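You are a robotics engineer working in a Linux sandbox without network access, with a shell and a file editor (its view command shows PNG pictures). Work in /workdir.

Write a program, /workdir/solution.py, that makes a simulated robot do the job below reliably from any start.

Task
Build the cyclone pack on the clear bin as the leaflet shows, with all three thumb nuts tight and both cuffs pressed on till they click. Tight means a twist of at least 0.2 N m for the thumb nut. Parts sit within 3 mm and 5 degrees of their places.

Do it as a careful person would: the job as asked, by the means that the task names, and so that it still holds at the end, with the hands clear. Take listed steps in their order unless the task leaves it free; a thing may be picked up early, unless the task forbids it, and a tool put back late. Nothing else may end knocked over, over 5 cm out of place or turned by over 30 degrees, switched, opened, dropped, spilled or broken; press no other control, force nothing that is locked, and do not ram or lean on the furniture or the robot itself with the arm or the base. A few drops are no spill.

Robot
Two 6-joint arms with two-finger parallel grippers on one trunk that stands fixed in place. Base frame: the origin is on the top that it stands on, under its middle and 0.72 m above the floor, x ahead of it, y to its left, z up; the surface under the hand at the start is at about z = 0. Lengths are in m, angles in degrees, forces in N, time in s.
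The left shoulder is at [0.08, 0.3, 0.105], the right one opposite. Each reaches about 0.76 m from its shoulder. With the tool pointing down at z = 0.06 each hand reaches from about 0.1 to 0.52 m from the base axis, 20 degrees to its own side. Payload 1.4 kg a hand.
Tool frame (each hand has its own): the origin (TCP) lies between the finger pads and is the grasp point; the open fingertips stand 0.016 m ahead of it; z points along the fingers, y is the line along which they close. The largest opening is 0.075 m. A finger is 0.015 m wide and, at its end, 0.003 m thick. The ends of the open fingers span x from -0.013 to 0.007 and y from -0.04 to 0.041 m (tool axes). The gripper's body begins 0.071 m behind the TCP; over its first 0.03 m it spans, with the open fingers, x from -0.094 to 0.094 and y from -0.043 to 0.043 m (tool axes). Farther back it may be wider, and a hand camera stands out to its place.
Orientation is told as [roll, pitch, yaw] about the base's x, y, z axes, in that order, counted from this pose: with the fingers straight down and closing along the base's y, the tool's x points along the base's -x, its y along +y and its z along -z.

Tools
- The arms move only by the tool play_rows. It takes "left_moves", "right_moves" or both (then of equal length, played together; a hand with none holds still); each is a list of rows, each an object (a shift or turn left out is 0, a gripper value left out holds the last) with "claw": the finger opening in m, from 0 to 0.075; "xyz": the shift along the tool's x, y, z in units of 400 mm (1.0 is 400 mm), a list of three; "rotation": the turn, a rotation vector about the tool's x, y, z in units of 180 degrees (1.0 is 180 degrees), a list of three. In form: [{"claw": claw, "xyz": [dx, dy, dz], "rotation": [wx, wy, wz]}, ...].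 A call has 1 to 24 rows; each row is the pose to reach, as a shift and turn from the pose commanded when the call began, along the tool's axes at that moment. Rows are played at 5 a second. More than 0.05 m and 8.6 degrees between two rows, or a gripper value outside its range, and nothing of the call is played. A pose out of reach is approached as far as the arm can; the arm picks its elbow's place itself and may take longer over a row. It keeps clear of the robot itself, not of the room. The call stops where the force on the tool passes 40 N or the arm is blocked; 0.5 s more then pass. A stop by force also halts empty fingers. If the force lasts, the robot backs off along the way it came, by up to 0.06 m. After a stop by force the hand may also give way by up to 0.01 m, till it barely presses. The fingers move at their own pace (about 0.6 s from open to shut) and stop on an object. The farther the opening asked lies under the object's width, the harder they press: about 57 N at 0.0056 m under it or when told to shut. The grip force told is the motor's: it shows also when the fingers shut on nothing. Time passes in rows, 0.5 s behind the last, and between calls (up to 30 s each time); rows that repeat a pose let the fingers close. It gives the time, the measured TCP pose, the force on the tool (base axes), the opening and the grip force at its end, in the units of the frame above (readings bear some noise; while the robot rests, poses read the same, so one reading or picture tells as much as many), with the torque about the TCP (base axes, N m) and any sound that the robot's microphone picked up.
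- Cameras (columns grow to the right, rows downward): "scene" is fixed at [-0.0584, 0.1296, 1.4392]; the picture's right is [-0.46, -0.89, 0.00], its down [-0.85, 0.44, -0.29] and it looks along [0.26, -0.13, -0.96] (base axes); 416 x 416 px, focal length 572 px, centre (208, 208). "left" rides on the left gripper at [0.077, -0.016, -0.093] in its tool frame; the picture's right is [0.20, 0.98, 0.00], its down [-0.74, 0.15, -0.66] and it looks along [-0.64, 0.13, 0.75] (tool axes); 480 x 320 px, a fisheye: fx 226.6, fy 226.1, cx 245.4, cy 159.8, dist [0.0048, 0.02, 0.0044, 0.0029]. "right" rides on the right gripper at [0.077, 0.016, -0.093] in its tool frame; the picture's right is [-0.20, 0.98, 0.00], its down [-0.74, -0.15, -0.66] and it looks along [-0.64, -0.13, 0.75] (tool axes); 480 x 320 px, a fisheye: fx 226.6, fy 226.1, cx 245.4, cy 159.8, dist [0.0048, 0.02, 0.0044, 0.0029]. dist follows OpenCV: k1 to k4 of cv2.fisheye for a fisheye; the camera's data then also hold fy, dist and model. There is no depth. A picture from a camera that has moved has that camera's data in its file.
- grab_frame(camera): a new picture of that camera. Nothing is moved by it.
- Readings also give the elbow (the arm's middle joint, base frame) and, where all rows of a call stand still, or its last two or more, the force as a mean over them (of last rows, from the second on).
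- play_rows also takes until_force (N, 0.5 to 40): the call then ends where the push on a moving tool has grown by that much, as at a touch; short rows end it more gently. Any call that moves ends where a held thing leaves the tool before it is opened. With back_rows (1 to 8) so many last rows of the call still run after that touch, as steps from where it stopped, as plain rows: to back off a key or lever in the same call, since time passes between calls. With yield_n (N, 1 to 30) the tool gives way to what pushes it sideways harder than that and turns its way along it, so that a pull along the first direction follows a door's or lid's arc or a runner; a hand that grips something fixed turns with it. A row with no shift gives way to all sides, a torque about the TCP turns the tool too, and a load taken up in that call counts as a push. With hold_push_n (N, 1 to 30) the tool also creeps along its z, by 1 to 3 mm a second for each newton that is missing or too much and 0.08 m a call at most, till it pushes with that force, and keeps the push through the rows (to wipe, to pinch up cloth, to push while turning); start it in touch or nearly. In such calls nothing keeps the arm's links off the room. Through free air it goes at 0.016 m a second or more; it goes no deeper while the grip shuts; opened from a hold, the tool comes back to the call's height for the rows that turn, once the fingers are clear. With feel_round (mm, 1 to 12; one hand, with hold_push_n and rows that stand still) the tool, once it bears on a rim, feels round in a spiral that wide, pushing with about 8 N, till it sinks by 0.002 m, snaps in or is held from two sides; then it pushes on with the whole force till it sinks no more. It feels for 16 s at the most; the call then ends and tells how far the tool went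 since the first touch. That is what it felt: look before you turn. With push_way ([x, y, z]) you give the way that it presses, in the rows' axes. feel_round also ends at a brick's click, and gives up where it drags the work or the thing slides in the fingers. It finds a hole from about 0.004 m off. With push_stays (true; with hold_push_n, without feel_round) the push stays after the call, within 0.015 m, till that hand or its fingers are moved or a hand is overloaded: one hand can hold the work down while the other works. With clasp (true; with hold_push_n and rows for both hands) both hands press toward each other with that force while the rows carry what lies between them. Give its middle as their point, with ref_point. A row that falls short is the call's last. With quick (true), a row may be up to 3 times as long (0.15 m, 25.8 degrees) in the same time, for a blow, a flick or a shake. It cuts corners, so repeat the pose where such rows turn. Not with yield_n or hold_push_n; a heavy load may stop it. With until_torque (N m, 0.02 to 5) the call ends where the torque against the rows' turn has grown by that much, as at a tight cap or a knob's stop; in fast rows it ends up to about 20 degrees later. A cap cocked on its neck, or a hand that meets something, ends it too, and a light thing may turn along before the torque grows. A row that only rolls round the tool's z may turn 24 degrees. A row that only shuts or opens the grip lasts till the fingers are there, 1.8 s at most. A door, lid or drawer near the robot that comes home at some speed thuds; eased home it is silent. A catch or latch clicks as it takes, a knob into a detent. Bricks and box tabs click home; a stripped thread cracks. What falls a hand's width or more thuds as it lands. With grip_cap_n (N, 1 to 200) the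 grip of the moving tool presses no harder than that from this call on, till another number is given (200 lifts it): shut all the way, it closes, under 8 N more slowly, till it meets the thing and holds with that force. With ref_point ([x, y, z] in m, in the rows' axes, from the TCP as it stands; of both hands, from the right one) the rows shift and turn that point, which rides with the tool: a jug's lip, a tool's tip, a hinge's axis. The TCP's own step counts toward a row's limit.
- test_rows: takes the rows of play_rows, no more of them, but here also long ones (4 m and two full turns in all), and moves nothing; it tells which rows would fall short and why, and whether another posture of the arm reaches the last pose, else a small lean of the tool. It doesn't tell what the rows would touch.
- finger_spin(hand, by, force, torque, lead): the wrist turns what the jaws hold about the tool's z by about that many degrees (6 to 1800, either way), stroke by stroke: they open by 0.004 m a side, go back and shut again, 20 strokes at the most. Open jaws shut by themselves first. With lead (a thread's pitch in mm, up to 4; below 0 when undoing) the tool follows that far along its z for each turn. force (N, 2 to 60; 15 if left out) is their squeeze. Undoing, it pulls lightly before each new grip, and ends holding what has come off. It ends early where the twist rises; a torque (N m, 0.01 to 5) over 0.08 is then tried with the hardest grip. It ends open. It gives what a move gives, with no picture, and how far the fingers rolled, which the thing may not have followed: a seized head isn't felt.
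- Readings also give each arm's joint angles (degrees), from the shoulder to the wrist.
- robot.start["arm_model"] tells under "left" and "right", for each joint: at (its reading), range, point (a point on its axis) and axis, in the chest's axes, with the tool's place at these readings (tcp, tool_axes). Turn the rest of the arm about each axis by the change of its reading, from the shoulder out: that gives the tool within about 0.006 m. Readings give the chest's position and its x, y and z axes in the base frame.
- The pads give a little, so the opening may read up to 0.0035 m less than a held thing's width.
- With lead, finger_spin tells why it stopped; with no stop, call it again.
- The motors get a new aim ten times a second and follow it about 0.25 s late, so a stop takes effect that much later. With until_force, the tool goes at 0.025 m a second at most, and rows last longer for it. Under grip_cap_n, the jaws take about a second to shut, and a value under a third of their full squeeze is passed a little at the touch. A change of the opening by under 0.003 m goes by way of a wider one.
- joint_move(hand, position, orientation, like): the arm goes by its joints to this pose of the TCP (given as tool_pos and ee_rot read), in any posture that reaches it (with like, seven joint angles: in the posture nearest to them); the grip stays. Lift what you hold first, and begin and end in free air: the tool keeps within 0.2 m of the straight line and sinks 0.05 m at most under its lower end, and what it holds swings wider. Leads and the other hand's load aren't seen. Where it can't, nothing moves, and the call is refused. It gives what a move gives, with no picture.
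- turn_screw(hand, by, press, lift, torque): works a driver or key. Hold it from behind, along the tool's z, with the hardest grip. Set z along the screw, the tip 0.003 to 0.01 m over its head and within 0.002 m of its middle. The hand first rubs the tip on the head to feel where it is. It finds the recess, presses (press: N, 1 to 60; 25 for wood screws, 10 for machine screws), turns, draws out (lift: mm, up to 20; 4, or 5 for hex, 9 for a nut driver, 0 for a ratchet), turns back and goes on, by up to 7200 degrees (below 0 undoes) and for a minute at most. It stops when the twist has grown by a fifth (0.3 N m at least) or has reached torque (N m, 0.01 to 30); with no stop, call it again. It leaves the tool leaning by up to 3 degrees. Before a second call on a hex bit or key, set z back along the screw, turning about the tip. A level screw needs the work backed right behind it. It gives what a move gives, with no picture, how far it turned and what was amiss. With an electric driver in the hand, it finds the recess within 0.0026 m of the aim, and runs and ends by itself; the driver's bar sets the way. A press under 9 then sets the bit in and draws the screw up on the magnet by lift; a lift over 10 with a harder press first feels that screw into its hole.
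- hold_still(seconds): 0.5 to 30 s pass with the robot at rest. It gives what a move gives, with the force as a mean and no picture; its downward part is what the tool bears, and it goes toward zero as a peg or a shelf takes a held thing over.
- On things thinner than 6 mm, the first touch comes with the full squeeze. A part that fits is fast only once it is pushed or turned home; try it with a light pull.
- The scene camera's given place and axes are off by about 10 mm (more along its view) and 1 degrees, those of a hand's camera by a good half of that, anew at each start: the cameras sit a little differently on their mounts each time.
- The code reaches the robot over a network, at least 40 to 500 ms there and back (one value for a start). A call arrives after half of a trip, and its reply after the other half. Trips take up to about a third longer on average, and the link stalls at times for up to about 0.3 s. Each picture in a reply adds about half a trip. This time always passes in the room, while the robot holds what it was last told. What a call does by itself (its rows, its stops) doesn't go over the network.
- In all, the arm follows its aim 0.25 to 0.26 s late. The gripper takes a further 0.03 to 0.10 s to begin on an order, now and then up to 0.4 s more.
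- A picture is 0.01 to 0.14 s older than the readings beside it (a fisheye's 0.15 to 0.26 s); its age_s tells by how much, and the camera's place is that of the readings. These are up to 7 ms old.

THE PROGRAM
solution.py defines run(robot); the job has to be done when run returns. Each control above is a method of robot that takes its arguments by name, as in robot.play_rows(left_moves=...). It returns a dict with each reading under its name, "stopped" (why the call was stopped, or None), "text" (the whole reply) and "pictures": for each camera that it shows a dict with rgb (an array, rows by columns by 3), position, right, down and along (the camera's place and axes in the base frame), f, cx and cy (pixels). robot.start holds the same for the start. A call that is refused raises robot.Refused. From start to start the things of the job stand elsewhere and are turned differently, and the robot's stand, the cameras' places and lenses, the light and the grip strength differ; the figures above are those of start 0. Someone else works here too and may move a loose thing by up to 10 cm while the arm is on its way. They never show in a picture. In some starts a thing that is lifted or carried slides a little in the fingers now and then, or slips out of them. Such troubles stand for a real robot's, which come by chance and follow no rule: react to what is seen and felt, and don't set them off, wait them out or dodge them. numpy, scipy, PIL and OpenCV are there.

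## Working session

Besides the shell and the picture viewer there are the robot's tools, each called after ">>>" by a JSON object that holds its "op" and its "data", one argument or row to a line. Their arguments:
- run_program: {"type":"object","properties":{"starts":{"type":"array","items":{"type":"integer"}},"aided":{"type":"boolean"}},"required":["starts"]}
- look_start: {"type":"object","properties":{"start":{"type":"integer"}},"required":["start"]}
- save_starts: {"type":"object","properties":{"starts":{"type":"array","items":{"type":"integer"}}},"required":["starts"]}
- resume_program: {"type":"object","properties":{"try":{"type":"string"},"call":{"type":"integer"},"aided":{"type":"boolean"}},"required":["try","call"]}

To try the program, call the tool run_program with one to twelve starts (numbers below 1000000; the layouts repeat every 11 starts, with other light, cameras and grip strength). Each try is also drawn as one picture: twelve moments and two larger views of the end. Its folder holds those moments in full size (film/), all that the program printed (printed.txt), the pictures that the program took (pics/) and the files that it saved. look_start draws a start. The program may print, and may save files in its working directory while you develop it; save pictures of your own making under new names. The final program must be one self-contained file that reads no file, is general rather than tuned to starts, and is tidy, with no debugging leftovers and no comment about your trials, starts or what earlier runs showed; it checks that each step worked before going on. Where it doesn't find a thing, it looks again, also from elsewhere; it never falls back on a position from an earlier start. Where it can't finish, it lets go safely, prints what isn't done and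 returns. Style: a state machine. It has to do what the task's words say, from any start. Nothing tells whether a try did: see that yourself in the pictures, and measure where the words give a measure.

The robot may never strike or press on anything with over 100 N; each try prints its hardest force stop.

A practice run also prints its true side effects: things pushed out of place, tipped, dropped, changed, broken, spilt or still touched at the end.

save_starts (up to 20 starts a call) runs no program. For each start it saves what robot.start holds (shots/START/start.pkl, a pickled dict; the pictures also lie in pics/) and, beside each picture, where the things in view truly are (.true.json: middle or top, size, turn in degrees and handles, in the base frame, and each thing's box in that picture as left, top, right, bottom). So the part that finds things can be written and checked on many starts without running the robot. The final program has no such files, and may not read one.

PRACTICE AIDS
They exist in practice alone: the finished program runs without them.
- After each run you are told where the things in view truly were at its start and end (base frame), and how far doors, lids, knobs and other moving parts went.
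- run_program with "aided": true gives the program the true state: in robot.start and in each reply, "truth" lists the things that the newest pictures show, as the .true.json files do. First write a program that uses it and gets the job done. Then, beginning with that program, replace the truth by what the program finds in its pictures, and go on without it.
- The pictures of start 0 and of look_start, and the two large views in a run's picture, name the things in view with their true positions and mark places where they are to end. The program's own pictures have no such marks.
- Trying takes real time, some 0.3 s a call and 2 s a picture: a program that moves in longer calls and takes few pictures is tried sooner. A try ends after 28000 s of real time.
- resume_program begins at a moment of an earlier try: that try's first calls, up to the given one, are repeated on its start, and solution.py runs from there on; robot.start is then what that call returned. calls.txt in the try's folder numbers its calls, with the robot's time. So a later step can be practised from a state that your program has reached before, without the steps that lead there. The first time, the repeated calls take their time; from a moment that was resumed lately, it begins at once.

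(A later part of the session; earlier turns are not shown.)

>>> {"op": "run_program", "data": {
  "starts": [58,59,60,61,62,63,64,65,66,67,68,69],
  "aided": true
}}

```text
start 58: the program ran to its end; ended at 1798 s after 826 calls; force stops 0; side effects: none; picture: runs/029_start58/film.png
truly, at the start (base frame, m): red dust tube middle [0.162, 0.144, 0.039], turned 137.0 degrees; mesh shroud middle [0.128, -0.087, 0.026], turned 125.0 degrees; black cone carrier middle [0.289, 0.282, 0.022], turned -76.0 degrees; purple cone middle [0.499, 0.126, 0.022], turned -86.0 degrees; purple cone middle [0.35, 0.147, 0.022], turned 44.0 degrees; purple cone middle [0.359, 0.087, 0.022], turned 16.0 degrees; purple cone middle [0.248, 0.046, 0.022], turned -156.0 degrees; purple cone middle [0.45, 0.123, 0.022], turned -42.0 degrees; orange gasket middle [0.474, 0.253, 0.008], turned -95.0 degrees; grey vortex plate middle [0.435, -0.264, 0.018], turned -90.0 degrees; white pleated filter middle [0.308, -0.273, 0.016], turned -43.0 degrees; blue foam sleeve middle [0.401, -0.139, 0.016], turned -107.0 degrees; purple filter lid middle [0.623, -0.277, 0.03], turned -23.0 degrees; thumb nut middle [0.278, 0.115, 0.008], turned 106.0 degrees; thumb nut middle [0.514, -0.032, 0.008], turned -17.0 degrees; thumb nut middle [0.531, -0.115, 0.008], turned 57.0 degrees
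truly, at the end (base frame, m): red dust tube middle [0.37, 0.0, 0.053], turned 108.0 degrees; mesh shroud middle [0.369, 0.001, 0.066], turned 155.0 degrees; black cone carrier middle [0.466, 0.155, 0.027], turned 54.0 degrees; purple cone middle [0.192, -0.218, 0.022], turned -130.0 degrees; purple cone middle [0.487, 0.148, 0.01], turned 168.0 degrees; purple cone middle [0.35, 0.147, 0.022], turned 44.0 degrees; purple cone middle [0.348, 0.087, 0.01], turned -51.0 degrees; purple cone middle [0.248, 0.046, 0.022], turned -156.0 degrees; purple cone middle [0.481, 0.081, 0.01], turned -134.0 degrees; orange gasket middle [0.474, 0.253, 0.008], turned -95.0 degrees; grey vortex plate middle [0.435, -0.264, 0.018], turned -90.0 degrees; white pleated filter middle [0.308, -0.273, 0.016], turned -43.0 degrees; blue foam sleeve middle [0.401, -0.139, 0.016], turned -107.0 degrees; purple filter lid middle [0.623, -0.277, 0.03], turned -23.0 degrees; thumb nut middle [0.278, 0.115, 0.008], turned 106.0 degrees; thumb nut middle [0.514, -0.032, 0.008], turned -17.0 degrees
Done: red dust tube.
Done: green inlet cuff.
Done: mesh shroud.
Setback: the black cone carrier slipped out of the fingers.
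Setback: the black cone carrier is not to be seen.
Setback: the black cone carrier is not to be seen.
Setback: the black cone carrier is not to be seen.
Setback: the black cone carrier is not to be seen.
left: ['black cone carrier', 'purple cone', 'purple cone', 'purple cone', 'purple cone', 'purple cone', 'purple cone', 'orange gasket', 'grey vortex plate', 'white pleated filter', 'blue foam sleeve', 'purple filter lid', 'thumb nut', 'thumb nut', 'thumb nut', 'yellow outlet cuff']

start 59: the program ran to its end; ended at 1919 s after 951 calls; force stops 0; side effects: none; picture: runs/029_start59/film.png
truly, at the start (base frame, m): red dust tube middle [0.21, 0.024, 0.039], turned -12.0 degrees; mesh shroud middle [0.37, 0.128, 0.026], turned -69.0 degrees; black cone carrier middle [0.278, 0.324, 0.022], turned 1.0 degrees; purple cone middle [0.111, 0.154, 0.022], turned -33.0 degrees; purple cone middle [0.069, -0.087, 0.022], turned 117.0 degrees; purple cone middle [0.17, -0.278, 0.022], turned 25.0 degrees; purple cone middle [0.246, 0.1, 0.022], turned 137.0 degrees; purple cone middle [0.143, -0.07, 0.022], turned 92.0 degrees; purple cone middle [0.041, -0.159, 0.022], turned -43.0 degrees; orange gasket middle [0.465, 0.263, 0.008], turned -3.0 degrees; grey vortex plate middle [0.398, -0.246, 0.018], turned -89.0 degrees; white pleated filter middle [0.265, 0.21, 0.016], turned -138.0 degrees; blue foam sleeve middle [0.4, -0.128, 0.016], turned -168.0 degrees; purple filter lid middle [0.631, -0.265, 0.03], turned 179.0 degrees; thumb nut middle [0.495, 0.055, 0.008], turned 126.0 degrees; thumb nut middle [0.526, -0.108, 0.008], turned -15.0 degrees
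truly, at the end (base frame, m): red dust tube middle [0.37, 0.0, 0.053], turned 2.0 degrees; mesh shroud middle [0.37, 0.0, 0.066], turned -9.0 degrees; black cone carrier middle [0.381, 0.0, 0.126], turned -90.0 degrees; purple cone middle [0.404, 0.019, 0.101], turned -77.0 degrees; purple cone middle [0.403, -0.02, 0.101], turned -178.0 degrees; orange gasket middle [0.381, 0.0, 0.131], turned -90.0 degrees; grey vortex plate middle [0.381, 0.0, 0.133], turned -90.0 degrees; white pleated filter middle [0.369, 0.0, 0.147], turned 162.0 degrees; blue foam sleeve middle [0.492, -0.036, 0.028], turned -83.0 degrees; purple filter lid middle [0.631, -0.265, 0.03], turned 179.0 degrees; thumb nut middle [0.485, 0.118, 0.008], turned 126.0 degrees; thumb nut middle [0.488, -0.199, 0.008], turned -1.0 degrees; thumb nut middle [0.276, -0.052, 0.008], turned -178.0 degrees; yellow outlet cuff middle [0.146, -0.018, 0.014], turned -177.0 degrees; green inlet cuff middle [0.289, 0.0, 0.08], turned -120.0 degrees; grey battery cover middle [0.258, -0.457, 0.011], turned -90.0 degrees
Done: red dust tube.
Done: green inlet cuff.
Done: mesh shroud.
Done: black cone carrier.
Done: purple cone.
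Setback: the purple cone slipped out of the fingers.
Done: purple cone.
Setback: the purple cone is not where it was.
Done: purple cone.
Done: purple cone.
Setback: the purple cone has shifted.
Setback: the purple cone needs a new grip.
Done: purple cone.
Setback: the purple cone needs a new grip.
Done: purple cone.
Done: orange gasket.
Done: grey vortex plate.
Done: white pleated filter.
Setback: the blue foam sleeve slipped out of the fingers.
Setback: the thumb nut needs a new grip.
Setback: the thumb nut needs a new grip.
Setback: there is no way to bring the blue foam sleeve to its place.
Setback: there is no way to bring the blue foam sleeve to its place.
Setback: there is no way to bring the blue foam sleeve to its place.
left: ['blue foam sleeve', 'purple filter lid', 'thumb nut', 'thumb nut', 'thumb nut', 'yellow outlet cuff']

start 60: the program ran to its end; ended at 3767 s after 2034 calls; force stops 0; side effects: none; picture: runs/029_start60/film.png
truly, at the start (base frame, m): red dust tube middle [0.212, 0.108, 0.039], turned 66.0 degrees; mesh shroud middle [0.333, 0.15, 0.026], turned -91.0 degrees; black cone carrier middle [0.26, 0.296, 0.022], turned -58.0 degrees; purple cone middle [0.276, 0.041, 0.022], turned 177.0 degrees; purple cone middle [0.081, -0.055, 0.022], turned -167.0 degrees; purple cone middle [0.114, -0.104, 0.022], turned -161.0 degrees; purple cone middle [0.489, 0.013, 0.022], turned 10.0 degrees; purple cone middle [0.342, -0.341, 0.022], turned 120.0 degrees; purple cone middle [0.487, -0.107, 0.022], turned -117.0 degrees; orange gasket middle [0.462, 0.213, 0.008], turned -86.0 degrees; grey vortex plate middle [0.382, -0.235, 0.018], turned -94.0 degrees; white pleated filter middle [0.396, -0.119, 0.016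], turned -94.0 degrees; blue foam sleeve middle [0.212, -0.055, 0.016], turned -127.0 degrees; purple filter lid middle [0.598, -0.256, 0.03], turned -165.0 degrees; thumb nut middle [0.517, -0.054, 0.008], turned 103.0 degrees; thumb nut middle [0.33, -0.12, 0.008], turned -120.0 degrees
truly, at the end (base frame, m): red dust tube middle [0.37, 0.0, 0.053], turned 53.0 degrees; mesh shroud middle [0.369, 0.001, 0.066], turned -116.0 degrees; black cone carrier middle [0.365, -0.009, 0.126], turned 150.0 degrees; purple cone middle [0.404, -0.019, 0.101], turned -168.0 degrees; purple cone middle [0.404, 0.019, 0.101], turned 84.0 degrees; purple cone middle [0.338, 0.019, 0.101], turned -115.0 degrees; purple cone middle [0.371, 0.039, 0.101], turned 36.0 degrees; purple cone middle [0.37, -0.038, 0.101], turned 179.0 degrees; purple cone middle [0.338, -0.018, 0.101], turned -103.0 degrees; orange gasket middle [0.446, 0.14, 0.009], turned 54.0 degrees; grey vortex plate middle [0.382, -0.235, 0.018], turned -94.0 degrees; white pleated filter middle [0.396, -0.119, 0.016], turned -94.0 degrees; blue foam sleeve middle [0.212, -0.055, 0.016], turned -127.0 degrees; purple filter lid middle [0.598, -0.256, 0.03], turned -165.0 degrees; thumb nut middle [0.517, -0.054, 0.008], turned 103.0 degrees; thumb nut middle [0.33, -0.12, 0.008], turned -120.0 degrees
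Done: red dust tube.
Setback: the fingers did not get hold of the green inlet cuff.
Done: green inlet cuff.
Setback: the mesh shroud is not where it was.
Done: mesh shroud.
Done: black cone carrier.
Done: purple cone.
Done: purple cone.
Done: purple cone.
Done: purple cone.
Done: purple cone.
Done: purple cone.
Setback: the orange gasket slipped out of the fingers.
Setback: the fingers did not get hold of the orange gasket.
Setback: the orange gasket is not to be seen.
Setback: the orange gasket is not to be seen.
Setback: the fingers did not get hold of the orange gasket.
Setback: the fingers did not get hold of the orange gasket.
Setback: the fingers did not get hold of the orange gasket.
Setback: the fingers did not get hold of the orange gasket.
Setback: the fingers did not get hold of the orange gasket.
left: ['orange gasket', 'grey vortex plate', 'white pleated filter', 'blue foam sleeve', 'purple filter lid', 'thumb nut', 'thumb nut', 'thumb nut', 'yellow outlet cuff']

start 61: the program ran to its end; ended at 2464 s after 1179 calls; force stops 0; side effects: none; picture: runs/029_start61/film.png
truly, at the start (base frame, m): red dust tube middle [0.272, 0.125, 0.039], turned -179.0 degrees; mesh shroud middle [0.441, 0.103, 0.026], turned 28.0 degrees; black cone carrier middle [0.213, 0.271, 0.022], turned 98.0 degrees; purple cone middle [0.185, 0.076, 0.022], turned 14.0 degrees; purple cone middle [0.238, 0.067, 0.022], turned -53.0 degrees; purple cone middle [0.22, -0.052, 0.022], turned -159.0 degrees; purple cone middle [0.227, 0.011, 0.022], turned -126.0 degrees; purple cone middle [0.218, -0.305, 0.022], turned 176.0 degrees; purple cone middle [0.107, -0.152, 0.022], turned 47.0 degrees; orange gasket middle [0.463, 0.246, 0.008],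 turned -100.0 degrees; grey vortex plate middle [0.398, -0.235, 0.018], turned -99.0 degrees; white pleated filter middle [0.48, -0.11, 0.016], turned -93.0 degrees; blue foam sleeve middle [0.506, -0.025, 0.016], turned -151.0 degrees; purple filter lid middle [0.587, -0.247, 0.03], turned -163.0 degrees; thumb nut middle [0.523, 0.07, 0.008], turned 79.0 degrees; thumb nut middle [0.511, 0.118, 0.008], turned -88.0 degrees
truly, at the end (base frame, m): red dust tube middle [0.37, 0.0, 0.053], turned 163.0 degrees; mesh shroud middle [0.369, 0.0, 0.066], turned 72.0 degrees; black cone carrier middle [0.365, 0.01, 0.126], turned 30.0 degrees; purple cone middle [0.371, -0.038, 0.101], turned -19.0 degrees; purple cone middle [0.404, 0.019, 0.101], turned -69.0 degrees; purple cone middle [0.338, 0.019, 0.101], turned -145.0 degrees; purple cone middle [0.338, -0.019, 0.101], turned -92.0 degrees; purple cone middle [0.404, -0.019, 0.101], turned 92.0 degrees; orange gasket middle [0.382, 0.0, 0.131], turned -90.0 degrees; grey vortex plate middle [0.535, -0.156, 0.034], turned -173.0 degrees; white pleated filter middle [0.508, -0.132, 0.021], turned -126.0 degrees; blue foam sleeve middle [0.506, -0.025, 0.016], turned -151.0 degrees; purple filter lid middle [0.588, -0.249, 0.03], turned -163.0 degrees; thumb nut middle [0.126, 0.082, 0.008], turned -76.0 degrees; thumb nut middle [0.523, 0.07, 0.008], turned 79.0 degrees; yellow outlet cuff middle [0.17, -0.123, 0.014], turned -136.0 degrees
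Done: red dust tube.
Done: green inlet cuff.
Done: mesh shroud.
Setback: the black cone carrier is not where it was.
Setback: the black cone carrier needs a new grip.
Done: black cone carrier.
Done: purple cone.
Done: purple cone.
Done: purple cone.
Done: purple cone.
Done: purple cone.
Done: purple cone.
Done: orange gasket.
Setback: the grey vortex plate slipped out of the fingers.
Setback: the grey vortex plate is not to be seen.
Setback: the grey vortex plate is not to be seen.
Setback: the grey vortex plate is not to be seen.
Setback: the grey vortex plate is not to be seen.
left: ['grey vortex plate', 'white pleated filter', 'blue foam sleeve', 'purple filter lid', 'thumb nut', 'thumb nut', 'thumb nut', 'yellow outlet cuff']

start 62: the program ran to its end; ended at 492 s after 285 calls; force stops 0; side effects: none; picture: runs/029_start62/film.png
truly, at the start (base frame, m): red dust tube middle [0.332, 0.13, 0.039], turned 93.0 degrees; mesh shroud middle [0.471, -0.123, 0.026], turned -9.0 degrees; black cone carrier middle [0.26, 0.253, 0.022], turned -174.0 degrees; purple cone middle [0.139, 0.028, 0.022], turned -161.0 degrees; purple cone middle [0.172, 0.137, 0.022], turned -143.0 degrees; purple cone middle [0.183, -0.025, 0.022], turned -155.0 degrees; purple cone middle [0.497, -0.048, 0.022], turned 169.0 degrees; purple cone middle [0.271, 0.12, 0.022], turned -52.0 degrees; purple cone middle [0.204, -0.18, 0.022], turned 89.0 degrees; orange gasket middle [0.459, 0.294, 0.008], turned -160.0 degrees; grey vortex plate middle [0.416, -0.262, 0.018], turned 95.0 degrees; white pleated filter middle [0.191, -0.263, 0.016], turned 24.0 degrees; blue foam sleeve middle [0.104, -0.046, 0.016], turned 56.0 degrees; purple filter lid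 middle [0.601, -0.271, 0.03], turned -90.0 degrees; thumb nut middle [0.393, -0.136, 0.008], turned -142.0 degrees; thumb nut middle [0.493, 0.003, 0.008], turned -130.0 degrees
truly, at the end (base frame, m): red dust tube middle [0.371, 0.0, 0.053], turned 63.0 degrees; mesh shroud middle [0.471, -0.123, 0.026], turned -9.0 degrees; black cone carrier middle [0.26, 0.253, 0.022], turned -174.0 degrees; purple cone middle [0.139, 0.028, 0.022], turned -161.0 degrees; purple cone middle [0.172, 0.137, 0.022], turned -143.0 degrees; purple cone middle [0.183, -0.025, 0.022], turned -155.0 degrees; purple cone middle [0.497, -0.048, 0.022], turned 169.0 degrees; purple cone middle [0.271, 0.12, 0.022], turned -52.0 degrees; purple cone middle [0.204, -0.18, 0.022], turned 89.0 degrees; orange gasket middle [0.459, 0.294, 0.008], turned -160.0 degrees; grey vortex plate middle [0.416, -0.262, 0.018], turned 95.0 degrees; white pleated filter middle [0.191, -0.263, 0.016], turned 24.0 degrees; blue foam sleeve middle [0.104, -0.046, 0.016], turned 56.0 degrees; purple filter lid middle [0.601, -0.271, 0.03], turned -90.0 degrees; thumb nut middle [0.393, -0.136, 0.008], turned -142.0 degrees; thumb nut middle [0.493, 0.003, 0.008], turned -130.0 degrees
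Done: red dust tube.
Setback: the green inlet cuff slipped out of the fingers.
Setback: the yellow outlet cuff needs a new grip.
Setback: there is no way to bring the green inlet cuff to its place.
Setback: there is no way to bring the green inlet cuff to its place.
Setback: there is no way to bring the green inlet cuff to its place.
left: ['green inlet cuff', 'mesh shroud', 'black cone carrier', 'purple cone', 'purple cone', 'purple cone', 'purple cone', 'purple cone', 'purple cone', 'orange gasket', 'grey vortex plate', 'white pleated filter', 'blue foam sleeve', 'purple filter lid', 'thumb nut', 'thumb nut', 'thumb nut', 'yellow outlet cuff']

start 63: the program ran to its end; ended at 2407 s after 1309 calls; force stops 0; side effects: none; picture: runs/029_start63/film.png
truly, at the start (base frame, m): red dust tube middle [0.296, 0.146, 0.039], turned 73.0 degrees; mesh shroud middle [0.364, -0.121, 0.026], turned -91.0 degrees; black cone carrier middle [0.27, 0.267, 0.022], turned 171.0 degrees; purple cone middle [0.279, -0.316, 0.022], turned 123.0 degrees; purple cone middle [0.516, 0.095, 0.022], turned 62.0 degrees; purple cone middle [0.447, 0.135, 0.022], turned 82.0 degrees; purple cone middle [0.236, -0.008, 0.022], turned -139.0 degrees; purple cone middle [0.193, -0.114, 0.022], turned 167.0 degrees; purple cone middle [0.514, -0.036, 0.022], turned -61.0 degrees; orange gasket middle [0.46, 0.263, 0.008], turned -90.0 degrees; grey vortex plate middle [0.398, -0.272, 0.018], turned -178.0 degrees; white pleated filter middle [0.115, 0.05, 0.016], turned 45.0 degrees; blue foam sleeve middle [0.443, -0.147, 0.016], turned -83.0 degrees; purple filter lid middle [0.58, -0.255, 0.03], turned 163.0 degrees; thumb nut middle [0.398, 0.109, 0.008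], turned -178.0 degrees; thumb nut middle [0.225, 0.084, 0.008], turned 141.0 degrees
truly, at the end (base frame, m): red dust tube middle [0.371, 0.001, 0.053], turned 58.0 degrees; mesh shroud middle [0.371, 0.001, 0.066], turned 81.0 degrees; black cone carrier middle [0.365, 0.009, 0.126], turned 30.0 degrees; purple cone middle [0.338, -0.019, 0.101], turned -160.0 degrees; purple cone middle [0.338, 0.018, 0.101], turned 31.0 degrees; purple cone middle [0.37, 0.037, 0.101], turned 55.0 degrees; purple cone middle [0.404, -0.019, 0.101], turned -97.0 degrees; purple cone middle [0.371, -0.039, 0.101], turned -162.0 degrees; purple cone middle [0.404, 0.019, 0.101], turned -63.0 degrees; orange gasket middle [0.51, 0.029, 0.008], turned -82.0 degrees; grey vortex plate middle [0.399, -0.272, 0.018], turned -180.0 degrees; white pleated filter middle [0.115, 0.05, 0.016], turned 45.0 degrees; blue foam sleeve middle [0.443, -0.147, 0.016], turned -83.0 degrees; purple filter lid middle [0.58, -0.255, 0.03], turned 163.0 degrees; thumb nut middle [0.225, 0.084, 0.008], turned 141.0 degrees; thumb nut middle [0.521, -0.091, 0.008], turned 160.0 degrees
Done: red dust tube.
Done: green inlet cuff.
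Setback: the mesh shroud slipped out of the fingers.
Setback: the mesh shroud is not to be seen.
Done: mesh shroud.
Done: black cone carrier.
Done: purple cone.
Done: purple cone.
Done: purple cone.
Done: purple cone.
Done: purple cone.
Done: purple cone.
Setback: the orange gasket slipped out of the fingers.
Setback: the fingers did not get hold of the orange gasket.
Setback: the fingers did not get hold of the orange gasket.
Setback: the fingers did not get hold of the orange gasket.
Setback: the orange gasket is not to be seen.
Setback: the orange gasket is not to be seen.
Setback: the orange gasket is not to be seen.
left: ['orange gasket', 'grey vortex plate', 'white pleated filter', 'blue foam sleeve', 'purple filter lid', 'thumb nut', 'thumb nut', 'thumb nut', 'yellow outlet cuff']

start 64: the program ran to its end; ended at 1973 s after 1160 calls; force stops 0; side effects: none; picture: runs/029_start64/film.png
truly, at the start (base frame, m): red dust tube middle [0.113, 0.075, 0.039], turned 95.0 degrees; mesh shroud middle [0.276, 0.152, 0.026], turned 149.0 degrees; black cone carrier middle [0.207, 0.28, 0.022], turned 94.0 degrees; purple cone middle [0.203, 0.146, 0.022], turned -7.0 degrees; purple cone middle [0.228, -0.071, 0.022], turned 174.0 degrees; purple cone middle [0.52, -0.209, 0.022], turned 84.0 degrees; purple cone middle [0.518, -0.261, 0.022], turned -175.0 degrees; purple cone middle [0.188, 0.027, 0.022], turned 10.0 degrees; orange gasket middle [0.42, 0.28, 0.008], turned 25.0 degrees; grey vortex plate middle [0.416, -0.245, 0.018], turned -90.0 degrees; white pleated filter middle [0.353, -0.125, 0.016], turned 161.0 degrees; blue foam sleeve middle [0.457, -0.123, 0.016], turned -81.0 degrees; purple filter lid middle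 [0.637, -0.262, 0.03], turned -110.0 degrees; thumb nut middle [0.248, 0.037, 0.008], turned -127.0 degrees; thumb nut middle [0.486, 0.029, 0.008], turned -9.0 degrees; thumb nut middle [0.524, -0.077, 0.008], turned -168.0 degrees
truly, at the end (base frame, m): red dust tube middle [0.371, 0.0, 0.053], turned 50.0 degrees; mesh shroud middle [0.37, 0.0, 0.066], turned 133.0 degrees; black cone carrier middle [0.365, -0.01, 0.126], turned 150.0 degrees; purple cone middle [0.338, -0.018, 0.101], turned -36.0 degrees; purple cone middle [0.338, 0.019, 0.101], turned -173.0 degrees; purple cone middle [0.37, -0.039, 0.101], turned 129.0 degrees; purple cone middle [0.404, -0.02, 0.101], turned 79.0 degrees; orange gasket middle [0.365, 0.01, 0.131], turned 30.0 degrees; grey vortex plate middle [0.658, -0.411, 0.018], turned -7.0 degrees; white pleated filter middle [0.353, -0.125, 0.016], turned 161.0 degrees; blue foam sleeve middle [0.459, -0.123, 0.016], turned -81.0 degrees; purple filter lid middle [0.637, -0.262, 0.03], turned -110.0 degrees; thumb nut middle [0.248, 0.037, 0.008], turned -127.0 degrees; thumb nut middle [0.486, 0.029, 0.008], turned -9.0 degrees; thumb nut middle [0.524, -0.077, 0.008], turned -168.0 degrees; yellow outlet cuff middle [0.162, -0.08, 0.014], turned 150.0 degrees
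Done: red dust tube.
Setback: the green inlet cuff needs a new grip.
Done: green inlet cuff.
Done: mesh shroud.
Setback: the black cone carrier slipped out of the fingers.
Done: black cone carrier.
Done: purple cone.
Done: purple cone.
Done: purple cone.
Done: purple cone.
Done: purple cone.
Done: purple cone.
Done: orange gasket.
Setback: the grey vortex plate slipped out of the fingers.
Setback: the grey vortex plate is not to be seen.
Setback: the grey vortex plate is not to be seen.
Setback: the grey vortex plate is not to be seen.
Setback: the grey vortex plate is not to be seen.
left: ['grey vortex plate', 'white pleated filter', 'blue foam sleeve', 'purple filter lid', 'thumb nut', 'thumb nut', 'thumb nut', 'yellow outlet cuff']

start 65: the program ran to its end; ended at 1193 s after 702 calls; force stops 0; side effects: none; picture: runs/029_start65/film.png
truly, at the start (base frame, m): red dust tube middle [0.474, 0.218, 0.039], turned -118.0 degrees; mesh shroud middle [0.287, 0.142, 0.026], turned 161.0 degrees; black cone carrier middle [0.318, 0.267, 0.022], turned -85.0 degrees; purple cone middle [0.125, -0.216, 0.022], turned -37.0 degrees; purple cone middle [0.528, -0.05, 0.022], turned -138.0 degrees; purple cone middle [0.17, -0.153, 0.022], turned -22.0 degrees; purple cone middle [0.461, -0.12, 0.022], turned 136.0 degrees; purple cone middle [0.481, -0.344, 0.022], turned -4.0 degrees; purple cone middle [0.395, 0.141, 0.022], turned -92.0 degrees; orange gasket middle [0.479, 0.335, 0.008], turned 0.0 degrees; grey vortex plate middle [0.417, -0.236, 0.018], turned -90.0 degrees; white pleated filter middle [0.182, -0.081, 0.016], turned 99.0 degrees; blue foam sleeve middle [0.178, 0.044, 0.016], turned 118.0 degrees; purple filter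 lid middle [0.607, -0.243, 0.03], turned 41.0 degrees; thumb nut middle [0.106, 0.051, 0.008], turned 101.0 degrees; thumb nut middle [0.484, 0.053, 0.008], turned 162.0 degrees
truly, at the end (base frame, m): black cone carrier middle [0.382, 0.0, 0.126], turned -90.0 degrees; purple cone middle [0.404, -0.019, 0.101], turned 68.0 degrees; purple cone middle [0.371, -0.038, 0.101], turned -124.0 degrees; purple cone middle [0.338, 0.019, 0.101], turned 8.0 degrees; purple cone middle [0.338, -0.019, 0.101], turned 153.0 degrees; purple cone middle [0.339, -0.093, 0.01], turned 118.0 degrees; purple cone middle [0.371, 0.038, 0.101], turned -107.0 degrees; orange gasket middle [0.479, 0.335, 0.008], turned 0.0 degrees; grey vortex plate middle [0.417, -0.236, 0.018], turned -90.0 degrees; white pleated filter middle [0.182, -0.081, 0.016], turned 99.0 degrees; blue foam sleeve middle [0.178, 0.044, 0.016], turned 118.0 degrees; purple filter lid middle [0.607, -0.243, 0.03], turned 41.0 degrees; thumb nut middle [0.106, 0.051, 0.008], turned 101.0 degrees; thumb nut middle [0.484, 0.053, 0.008], turned 162.0 degrees; thumb nut middle [0.209, 0.15, 0.008], turned -146.0 degrees; yellow outlet cuff middle [0.227, -0.316, 0.014], turned -8.0 degrees
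Done: red dust tube.
Done: green inlet cuff.
Done: mesh shroud.
Done: black cone carrier.
Done: purple cone.
Done: purple cone.
Setback: the purple cone slipped out of the fingers.
Done: purple cone.
Done: purple cone.
Setback: the purple cone needs a new grip.
Done: purple cone.
Setback: there is no way to bring the purple cone to its place.
Setback: there is no way to bring the purple cone to its place.
Setback: there is no way to bring the purple cone to its place.
Setback: there is no way to bring the purple cone to its place.
left: ['purple cone', 'orange gasket', 'grey vortex plate', 'white pleated filter', 'blue foam sleeve', 'purple filter lid', 'thumb nut', 'thumb nut', 'thumb nut', 'yellow outlet cuff']

start 66: the program ran to its end; ended at 2009 s after 1067 calls; force stops 0; side effects: none; picture: runs/029_start66/film.png
truly, at the start (base frame, m): red dust tube middle [0.243, 0.09, 0.039], turned -56.0 degrees; mesh shroud middle [0.147, 0.116, 0.026], turned 93.0 degrees; black cone carrier middle [0.256, 0.241, 0.022], turned -174.0 degrees; purple cone middle [0.373, -0.118, 0.022], turned 17.0 degrees; purple cone middle [0.137, -0.222, 0.022], turned 64.0 degrees; purple cone middle [0.243, -0.34, 0.022], turned 123.0 degrees; purple cone middle [0.189, -0.209, 0.022], turned 9.0 degrees; purple cone middle [0.237, -0.285, 0.022], turned 178.0 degrees; purple cone middle [0.487, -0.354, 0.022], turned -19.0 degrees; orange gasket middle [0.476, 0.255, 0.008], turned -90.0 degrees; grey vortex plate middle [0.416, -0.245, 0.018], turned -90.0 degrees; white pleated filter middle [0.15, -0.078, 0.016], turned 153.0 degrees; blue foam sleeve middle [0.131, 0.013, 0.016], turned 73.0 degrees; purple filter lid middle [0.571, -0.216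, 0.03], turned 86.0 degrees; thumb nut middle [0.334, 0.092, 0.008], turned 107.0 degrees; thumb nut middle [0.53, -0.003, 0.008], turned -124.0 degrees
truly, at the end (base frame, m): red dust tube middle [0.37, 0.001, 0.053], turned -70.0 degrees; mesh shroud middle [0.37, 0.002, 0.066], turned 63.0 degrees; black cone carrier middle [0.364, -0.011, 0.126], turned 150.0 degrees; purple cone middle [0.402, 0.018, 0.101], turned 30.0 degrees; purple cone middle [0.402, -0.02, 0.101], turned 138.0 degrees; purple cone middle [0.369, -0.039, 0.101], turned -132.0 degrees; purple cone middle [0.37, 0.037, 0.101], turned 54.0 degrees; purple cone middle [0.337, -0.02, 0.101], turned -96.0 degrees; purple cone middle [0.337, 0.019, 0.101], turned 23.0 degrees; orange gasket middle [0.449, 0.025, 0.053], turned -53.0 degrees; grey vortex plate middle [0.416, -0.245, 0.018], turned -90.0 degrees; white pleated filter middle [0.15, -0.078, 0.016], turned 153.0 degrees; blue foam sleeve middle [0.131, 0.013, 0.016], turned 73.0 degrees; purple filter lid middle [0.571, -0.216, 0.03], turned 86.0 degrees; thumb nut middle [0.334, 0.092, 0.008], turned 107.0 degrees; thumb nut middle [0.53, -0.003, 0.008], turned -124.0 degrees
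Done: red dust tube.
Done: green inlet cuff.
Done: mesh shroud.
Done: black cone carrier.
Done: purple cone.
Done: purple cone.
Done: purple cone.
Done: purple cone.
Done: purple cone.
Setback: the purple cone needs a new grip.
Done: purple cone.
Setback: the orange gasket slipped out of the fingers.
Setback: the orange gasket is not to be seen.
Setback: the orange gasket is not to be seen.
Setback: the orange gasket is not to be seen.
Setback: the orange gasket is not to be seen.
left: ['orange gasket', 'grey vortex plate', 'white pleated filter', 'blue foam sleeve', 'purple filter lid', 'thumb nut', 'thumb nut', 'thumb nut', 'yellow outlet cuff']

start 67: the program ran to its end; ended at 3288 s after 1746 calls; force stops 0; side effects: none; picture: runs/029_start67/film.png
truly, at the start (base frame, m): red dust tube middle [0.259, -0.048, 0.039], turned 137.0 degrees; mesh shroud middle [0.196, 0.1, 0.026], turned 84.0 degrees; black cone carrier middle [0.318, 0.277, 0.022], turned -90.0 degrees; purple cone middle [0.33, 0.147, 0.022], turned -44.0 degrees; purple cone middle [0.249, 0.028, 0.022], turned -55.0 degrees; purple cone middle [0.442, -0.149, 0.022], turned 79.0 degrees; purple cone middle [0.508, -0.246, 0.022], turned -80.0 degrees; purple cone middle [0.245, -0.319, 0.022], turned 25.0 degrees; purple cone middle [0.519, -0.199, 0.022], turned -142.0 degrees; orange gasket middle [0.474, 0.263, 0.008], turned -91.0 degrees; grey vortex plate middle [0.379, -0.266, 0.018], turned -88.0 degrees; white pleated filter middle [0.504, 0.052, 0.016], turned 94.0 degrees; blue foam sleeve middle [0.158, -0.005, 0.016], turned -45.0 degrees; purple filter lid middle [0.674, -0.255, 0.03], turned -38.0 degrees; thumb nut middle [0.098, 0.105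, 0.008], turned 71.0 degrees; thumb nut middle [0.268, 0.113, 0.008], turned -50.0 degrees
truly, at the end (base frame, m): black cone carrier middle [0.382, 0.0, 0.125], turned -90.0 degrees; orange gasket middle [0.382, 0.001, 0.131], turned -90.0 degrees; grey vortex plate middle [0.382, 0.001, 0.133], turned -90.0 degrees; purple filter lid middle [0.365, 0.01, 0.161], turned 30.0 degrees; thumb nut middle [0.44, 0.0, 0.144], turned -86.0 degrees; thumb nut middle [0.335, -0.061, 0.144], turned -118.0 degrees; thumb nut middle [0.335, 0.061, 0.144], turned -43.0 degrees; yellow outlet cuff middle [0.371, 0.001, 0.195], turned 132.0 degrees; green inlet cuff middle [0.289, 0.0, 0.08], turned 119.0 degrees; grey battery cover middle [0.258, -0.457, 0.011], turned -90.0 degrees; white side brush middle [0.353, -0.467, 0.007], turned -90.0 degrees; orange t-shirt middle [0.115, 0.534, 0.026]; blue battery pack middle [0.245, -0.567, 0.017], turned -90.0 degrees; orange drive module middle [0.345, -0.572, 0.03], turned -90.0 degrees; purple main brush middle [0.43, -0.502, 0.02], turned -90.0 degrees; folded grey t-shirt middle [0.395, 0.569, 0.031], turned -89.0 degrees
Done: red dust tube.
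Done: green inlet cuff.
Done: mesh shroud.
Setback: the black cone carrier slipped out of the fingers.
Done: black cone carrier.
Setback: the purple cone is not where it was.
Done: purple cone.
Done: purple cone.
Done: purple cone.
Done: purple cone.
Done: purple cone.
Setback: the purple cone needs a new grip.
Done: purple cone.
Done: orange gasket.
Done: grey vortex plate.
Setback: the white pleated filter slipped out of the fingers.
Done: white pleated filter.
Setback: the blue foam sleeve slipped out of the fingers.
Setback: the fingers did not get hold of the blue foam sleeve.
Done: blue foam sleeve.
Done: purple filter lid.
The nut took a twist of 0.57 N m.
Done: thumb nut.
Setback: the thumb nut has shifted.
The nut took a twist of 0.52 N m.
Done: thumb nut.
The nut took a twist of 0.58 N m.
Done: thumb nut.
The nut took a twist of 0.49 N m.
The nut took a twist of 0.47 N m.
Done: yellow outlet cuff.
left: []

start 68: the program ran to its end; ended at 1448 s after 741 calls; force stops 0; side effects: cy tube on the floor; picture: runs/029_start68/film.png
truly, at the start (base frame, m): mesh shroud middle [0.475, 0.122, 0.026], turned 90.0 degrees; black cone carrier middle [0.219, 0.235, 0.022], turned 145.0 degrees; purple cone middle [0.132, -0.254, 0.022], turned 113.0 degrees; purple cone middle [0.237, 0.035, 0.022], turned 166.0 degrees; purple cone middle [0.161, 0.07, 0.022], turned -155.0 degrees; purple cone middle [0.315, -0.253, 0.022], turned 170.0 degrees; purple cone middle [0.144, -0.095, 0.022], turned -68.0 degrees; purple cone middle [0.261, -0.308, 0.022], turned 111.0 degrees; orange gasket middle [0.431, 0.342, 0.008], turned -169.0 degrees; grey vortex plate middle [0.426, -0.277, 0.018], turned -92.0 degrees; white pleated filter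 middle [0.235, -0.244, 0.016], turned 26.0 degrees; blue foam sleeve middle [0.5, -0.046, 0.016], turned -135.0 degrees; purple filter lid middle [0.59, -0.239, 0.03], turned -7.0 degrees; thumb nut middle [0.351, -0.101, 0.008], turned 53.0 degrees; thumb nut middle [0.502, 0.052, 0.008], turned -93.0 degrees; thumb nut middle [0.371, 0.219, 0.008], turned -150.0 degrees
truly, at the end (base frame, m): mesh shroud middle [0.475, 0.122, 0.026], turned 90.0 degrees; black cone carrier middle [0.219, 0.235, 0.022], turned 145.0 degrees; purple cone middle [0.132, -0.254, 0.022], turned 113.0 degrees; purple cone middle [0.237, 0.035, 0.022], turned 166.0 degrees; purple cone middle [0.161, 0.07, 0.022], turned -155.0 degrees; purple cone middle [0.315, -0.253, 0.022], turned 170.0 degrees; purple cone middle [0.144, -0.095, 0.022], turned -68.0 degrees; purple cone middle [0.261, -0.308, 0.022], turned 111.0 degrees; orange gasket middle [0.431, 0.342, 0.008], turned -169.0 degrees; grey vortex plate middle [0.426, -0.277, 0.018], turned -92.0 degrees; white pleated filter middle [0.228, -0.282, 0.021], turned -12.0 degrees; blue foam sleeve middle [0.5, -0.046, 0.016], turned -135.0 degrees; purple filter lid middle [0.59, -0.239, 0.03], turned -7.0 degrees; thumb nut middle [0.351, -0.101, 0.008], turned 53.0 degrees; thumb nut middle [0.502, 0.052, 0.008], turned -93.0 degrees; thumb nut middle [0.371, 0.219, 0.008], turned -150.0 degrees
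Setback: the red dust tube slipped out of the fingers.
Setback: the red dust tube is not to be seen.
Setback: the red dust tube is not to be seen.
Setback: the red dust tube is not to be seen.
Setback: the red dust tube is not to be seen.
left: ['red dust tube', 'green inlet cuff', 'mesh shroud', 'black cone carrier', 'purple cone', 'purple cone', 'purple cone', 'purple cone', 'purple cone', 'purple cone', 'orange gasket', 'grey vortex plate', 'white pleated filter', 'blue foam sleeve', 'purple filter lid', 'thumb nut', 'thumb nut', 'thumb nut', 'yellow outlet cuff']

start 69: the program ran to its end; ended at 2561 s after 1379 calls; force stops 0; side effects: none; picture: runs/029_start69/film.png
truly, at the start (base frame, m): red dust tube middle [0.162, 0.144, 0.039], turned 137.0 degrees; mesh shroud middle [0.128, -0.087, 0.026], turned 125.0 degrees; black cone carrier middle [0.289, 0.282, 0.022], turned -76.0 degrees; purple cone middle [0.192, -0.218, 0.022], turned -130.0 degrees; purple cone middle [0.499, 0.126, 0.022], turned -86.0 degrees; purple cone middle [0.35, 0.147, 0.022], turned 44.0 degrees; purple cone middle [0.359, 0.087, 0.022], turned 16.0 degrees; purple cone middle [0.248, 0.046, 0.022], turned -156.0 degrees; purple cone middle [0.45, 0.123, 0.022], turned -42.0 degrees; orange gasket middle [0.474, 0.253, 0.008], turned -95.0 degrees; grey vortex plate middle [0.435, -0.264, 0.018], turned -90.0 degrees; white pleated filter middle [0.308, -0.273, 0.016], turned -43.0 degrees; blue foam sleeve middle [0.401, -0.139, 0.016], turned -107.0 degrees; purple filter lid middle [0.623, -0.277, 0.03], turned -23.0 degrees; thumb nut middle [0.278, 0.115, 0.008], turned 106.0 degrees; thumb nut middle [0.514, -0.032, 0.008], turned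 -17.0 degrees
truly, at the end (base frame, m): black cone carrier middle [0.381, 0.0, 0.125], turned -90.0 degrees; purple cone middle [0.338, -0.019, 0.101], turned -71.0 degrees; orange gasket middle [0.381, 0.0, 0.131], turned -90.0 degrees; grey vortex plate middle [0.381, 0.001, 0.133], turned -90.0 degrees; purple filter lid middle [0.364, 0.01, 0.161], turned 30.0 degrees; thumb nut middle [0.335, 0.061, 0.144], turned 51.0 degrees; thumb nut middle [0.335, -0.061, 0.144], turned -77.0 degrees; thumb nut middle [0.44, 0.0, 0.144], turned 10.0 degrees; yellow outlet cuff middle [0.37, 0.0, 0.195], turned -148.0 degrees; green inlet cuff middle [0.289, 0.0, 0.08], turned 74.0 degrees; grey battery cover middle [0.258, -0.457, 0.011], turned -90.0 degrees; white side brush middle [0.353, -0.467, 0.007], turned -90.0 degrees; orange t-shirt middle [0.115, 0.534, 0.026]; blue battery pack middle [0.245, -0.567, 0.017], turned -90.0 degrees; orange drive module middle [0.345, -0.572, 0.03], turned -90.0 degrees; folded grey t-shirt middle [0.395, 0.569, 0.031], turned -89.0 degrees
Done: red dust tube.
Done: green inlet cuff.
Done: mesh shroud.
Done: black cone carrier.
Done: purple cone.
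Done: purple cone.
Done: purple cone.
Done: purple cone.
Done: purple cone.
Done: purple cone.
Setback: the orange gasket slipped out of the fingers.
Done: orange gasket.
Done: grey vortex plate.
Done: white pleated filter.
Done: blue foam sleeve.
Done: purple filter lid.
Setback: the thumb nut slipped out of the fingers.
The nut took a twist of 0.58 N m.
Done: thumb nut.
The nut took a twist of 0.51 N m.
Done: thumb nut.
The nut took a twist of 0.47 N m.
Done: thumb nut.
The nut took a twist of 0.69 N m.
The nut took a twist of 0.59 N m.
Setback: the yellow outlet cuff needs a new grip.
Setback: the yellow outlet cuff slipped out of the fingers.
Setback: the yellow outlet cuff needs a new grip.
Done: yellow outlet cuff.
left: []
```

```bash
cd /workdir; for f in runs/0{19,20,21,22,24,26,27,28}_start*/printed.txt; do n=$(grep -c slipped $f); [ "$n" != 0 ] && echo "$f $(grep slipped $f | cut -c14-34 | tr '\n' ';') $(tail -n 1 $f | cut -c1-40)"; done; ls -d runs/0{19,20,21,22,24,26,27,28}_start* | cut -c6-8 | sort | uniq -c; grep -h "SLIP" runs/029_start*/log.txt | cut -c1-100
```

```text
runs/022_start10/printed.txt purple filter lid sli; The cyclone pack is built.
runs/022_start3/printed.txt purple filter lid sli; Not done: thumb nut, yellow outlet cuff.
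runs/022_start5/printed.txt purple cone slipped o; Not done: purple cone, orange gasket, gr
runs/024_start17/printed.txt grey vortex plate sli; left: []
runs/024_start22/printed.txt grey vortex plate sli; left: ['grey vortex plate', 'white pleat
runs/027_start40/printed.txt green inlet cuff slip; left: []
runs/028_start49/printed.txt grey vortex plate sli; left: ['grey vortex plate', 'white pleat
      1 019
     11 020
      1 021
     11 022
     11 024
      1 026
     12 027
     12 028
[239 439] #### SLIP black cone carrier 0.04 [391.   44.6 213.4]
[301 600] #### SLIP purple cone 0.03 [337.4  39.9 201.5]
[802 1574] #### SLIP blue foam sleeve 0.03 [384.7 -20.  219. ]
[571 922] #### SLIP orange gasket 0.03 [395.6  19.2 252.2]
[584 1113] #### SLIP grey vortex plate 0.035 [398.9 -19.2 252.4]
[170 251] #### SLIP green inlet cuff 0.04 [305.3 -39.  157.2]
[196 324] #### SLIP mesh shroud 0.08 [392.1 -80.2 162.1]
[742 1322] #### SLIP orange gasket 0.06 [415.   26.  239.5]
[257 400] #### SLIP black cone carrier 0.02 [371.8  31.3 213.8]
[589 935] #### SLIP grey vortex plate 0.06 [409.6 -41.8 225.1]
[341 520] #### SLIP purple cone 0.02 [382.1 -53.2 154.5]
[505 915] #### SLIP orange gasket 0.12 [449.2  77.5 179.1]
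[237 365] #### SLIP black cone carrier 0.13 [384.6 136.5 169.5]
[980 1760] #### SLIP white pleated filter 0.05 [415.   13.6 181.7]
[1083 1959] #### SLIP blue foam sleeve 0.12 [248.  -37.4 137.4]
[135 227] #### SLIP red dust tube 0.1 [335.8 -90.6 192.6]
[488 818] #### SLIP orange gasket 0.02 [393.   18.3 213.8]
[698 1148] #### SLIP thumb nut 0.12 [283.9 120.2  35. ]
[1259 2332] #### SLIP yellow outlet cuff 0.02 [384.2 -14.9 222.5]
```

```bash
cd /workdir; for n in 59 62 65; do echo "== $n"; awk '/#### SLIP/{n=NR} {a[NR]=$0} END{for(i=n;i<=NR;i++) print a[i]}' runs/029_start$n/log.txt | grep -E "SLIP|askew|stock|approach|PRINT" | cut -c1-170 | head -n 14; done
```

```text
== 59
[802 1574] #### SLIP blue foam sleeve 0.03 [384.7 -20.  219. ]
[805 1579] PRINT Setback: the blue foam sleeve slipped out of the fingers.
[836 1637]    stock 7 missing [] fallen [('blue foam sleeve', array([487.3, -33.6,  28. ]), 90)]
[836 1637]    askew 7 missing [] odd [('blue foam sleeve', array([487.3, -33.6,  28. ]), 90)]
[836 1637]    approach False 0
[836 1637]    approach False 0
[836 1637]    approach False 0
[839 1675]    approach True 231 right tilt 26 goal [ 480. -200.    0.] 0 cost 0.49 room [11.7 35.1] aside [0. 0. 0.] at [ 522.2 -106.9    0. ]
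[862 1709] PRINT Setback: the thumb nut needs a new grip.
[862 1709]    approach False 0
[862 1709]    approach False 0
[862 1709]    approach False 0
[866 1738]    approach True 237 left tilt 20 goal [480. 120.  -0.] 0 cost 0.04 room [22.3 35.3] aside [0. 0. 0.] at [491.4  56.1   0. ]
[887 1769] PRINT Setback: the thumb nut needs a new grip.
== 62
[170 251] #### SLIP green inlet cuff 0.04 [305.3 -39.  157.2]
[173 255]    text: ['right hand out of reach, approached as far as the arm can: row 6 (row 6: joint 4 at its end (1 is at the shoulder); short by 0.007 m and 0.0 degrees)
[173 255] PRINT Setback: the green inlet cuff slipped out of the fingers.
[202 290]    stock 7 missing ['green inlet cuff'] fallen []
[202 290]    askew 7 missing [] odd [('green inlet cuff', array([305. , -39.3,  25.6]), 1)]
[202 290]    approach False 0
[202 290]    approach False 0
[202 290]    approach False 0
[204 324]    approach True 375 right tilt 26 goal [200.  80.  -0.] 0 cost 1.04 room [ 6.3 22. ] aside [0. 0. 0.] at [256.7 -48.5   0. ]
[225 350] PRINT Setback: the yellow outlet cuff needs a new grip.
[225 350]    approach False 0
[225 350]    approach False 0
[225 350]    approach False 0
[225 350]    approach False 0
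== 65
[341 520] #### SLIP purple cone 0.02 [382.1 -53.2 154.5]
[344 524]    text: ['right hand out of reach, approached as far as the arm can: row 4 (row 4: joint 4 at its end (1 is at the shoulder); short by 0.007 m and 0.0 degrees)
[344 524] PRINT Setback: the purple cone slipped out of the fingers.
[376 571]    stock 7 missing ['purple cone'] fallen []
[376 571]    askew 7 missing ['purple cone'] odd []
[405 633]    stock 7 missing ['purple cone'] fallen []
[405 633]    askew 14 missing ['purple cone'] odd []
[469 759]    stock 14 missing [] fallen [('purple cone', array([335.6, -95.8,   9.6]), 75)]
[469 759]    askew 18 missing [] odd [('purple cone', array([335.6, -95.8,   9.6]), 75)]
[471 794]    approach True 54 right tilt 20 goal [334.5 -20.2  79. ] 0 cost 1.71 room [37.9  2.3] aside [0. 0. 0.] at [ 458.6 -121.8    0. ]
[502 829] PRINT Done: purple cone.
[504 839]    approach True 27 right tilt 26 goal [367.4 -39.3  79. ] 0 cost 1.95 room [15.9  2.4] aside [0. 0. 0.] at [525.2 -51.9   0. ]
[532 870] PRINT Done: purple cone.
[548 918]    approach True 295 right tilt -25 goal [ 160. -160.    0.] 0 cost 4.62 room [17.5 22.5] aside [0. 0. 0.] at [ 121.2 -216.1    0. ]
```

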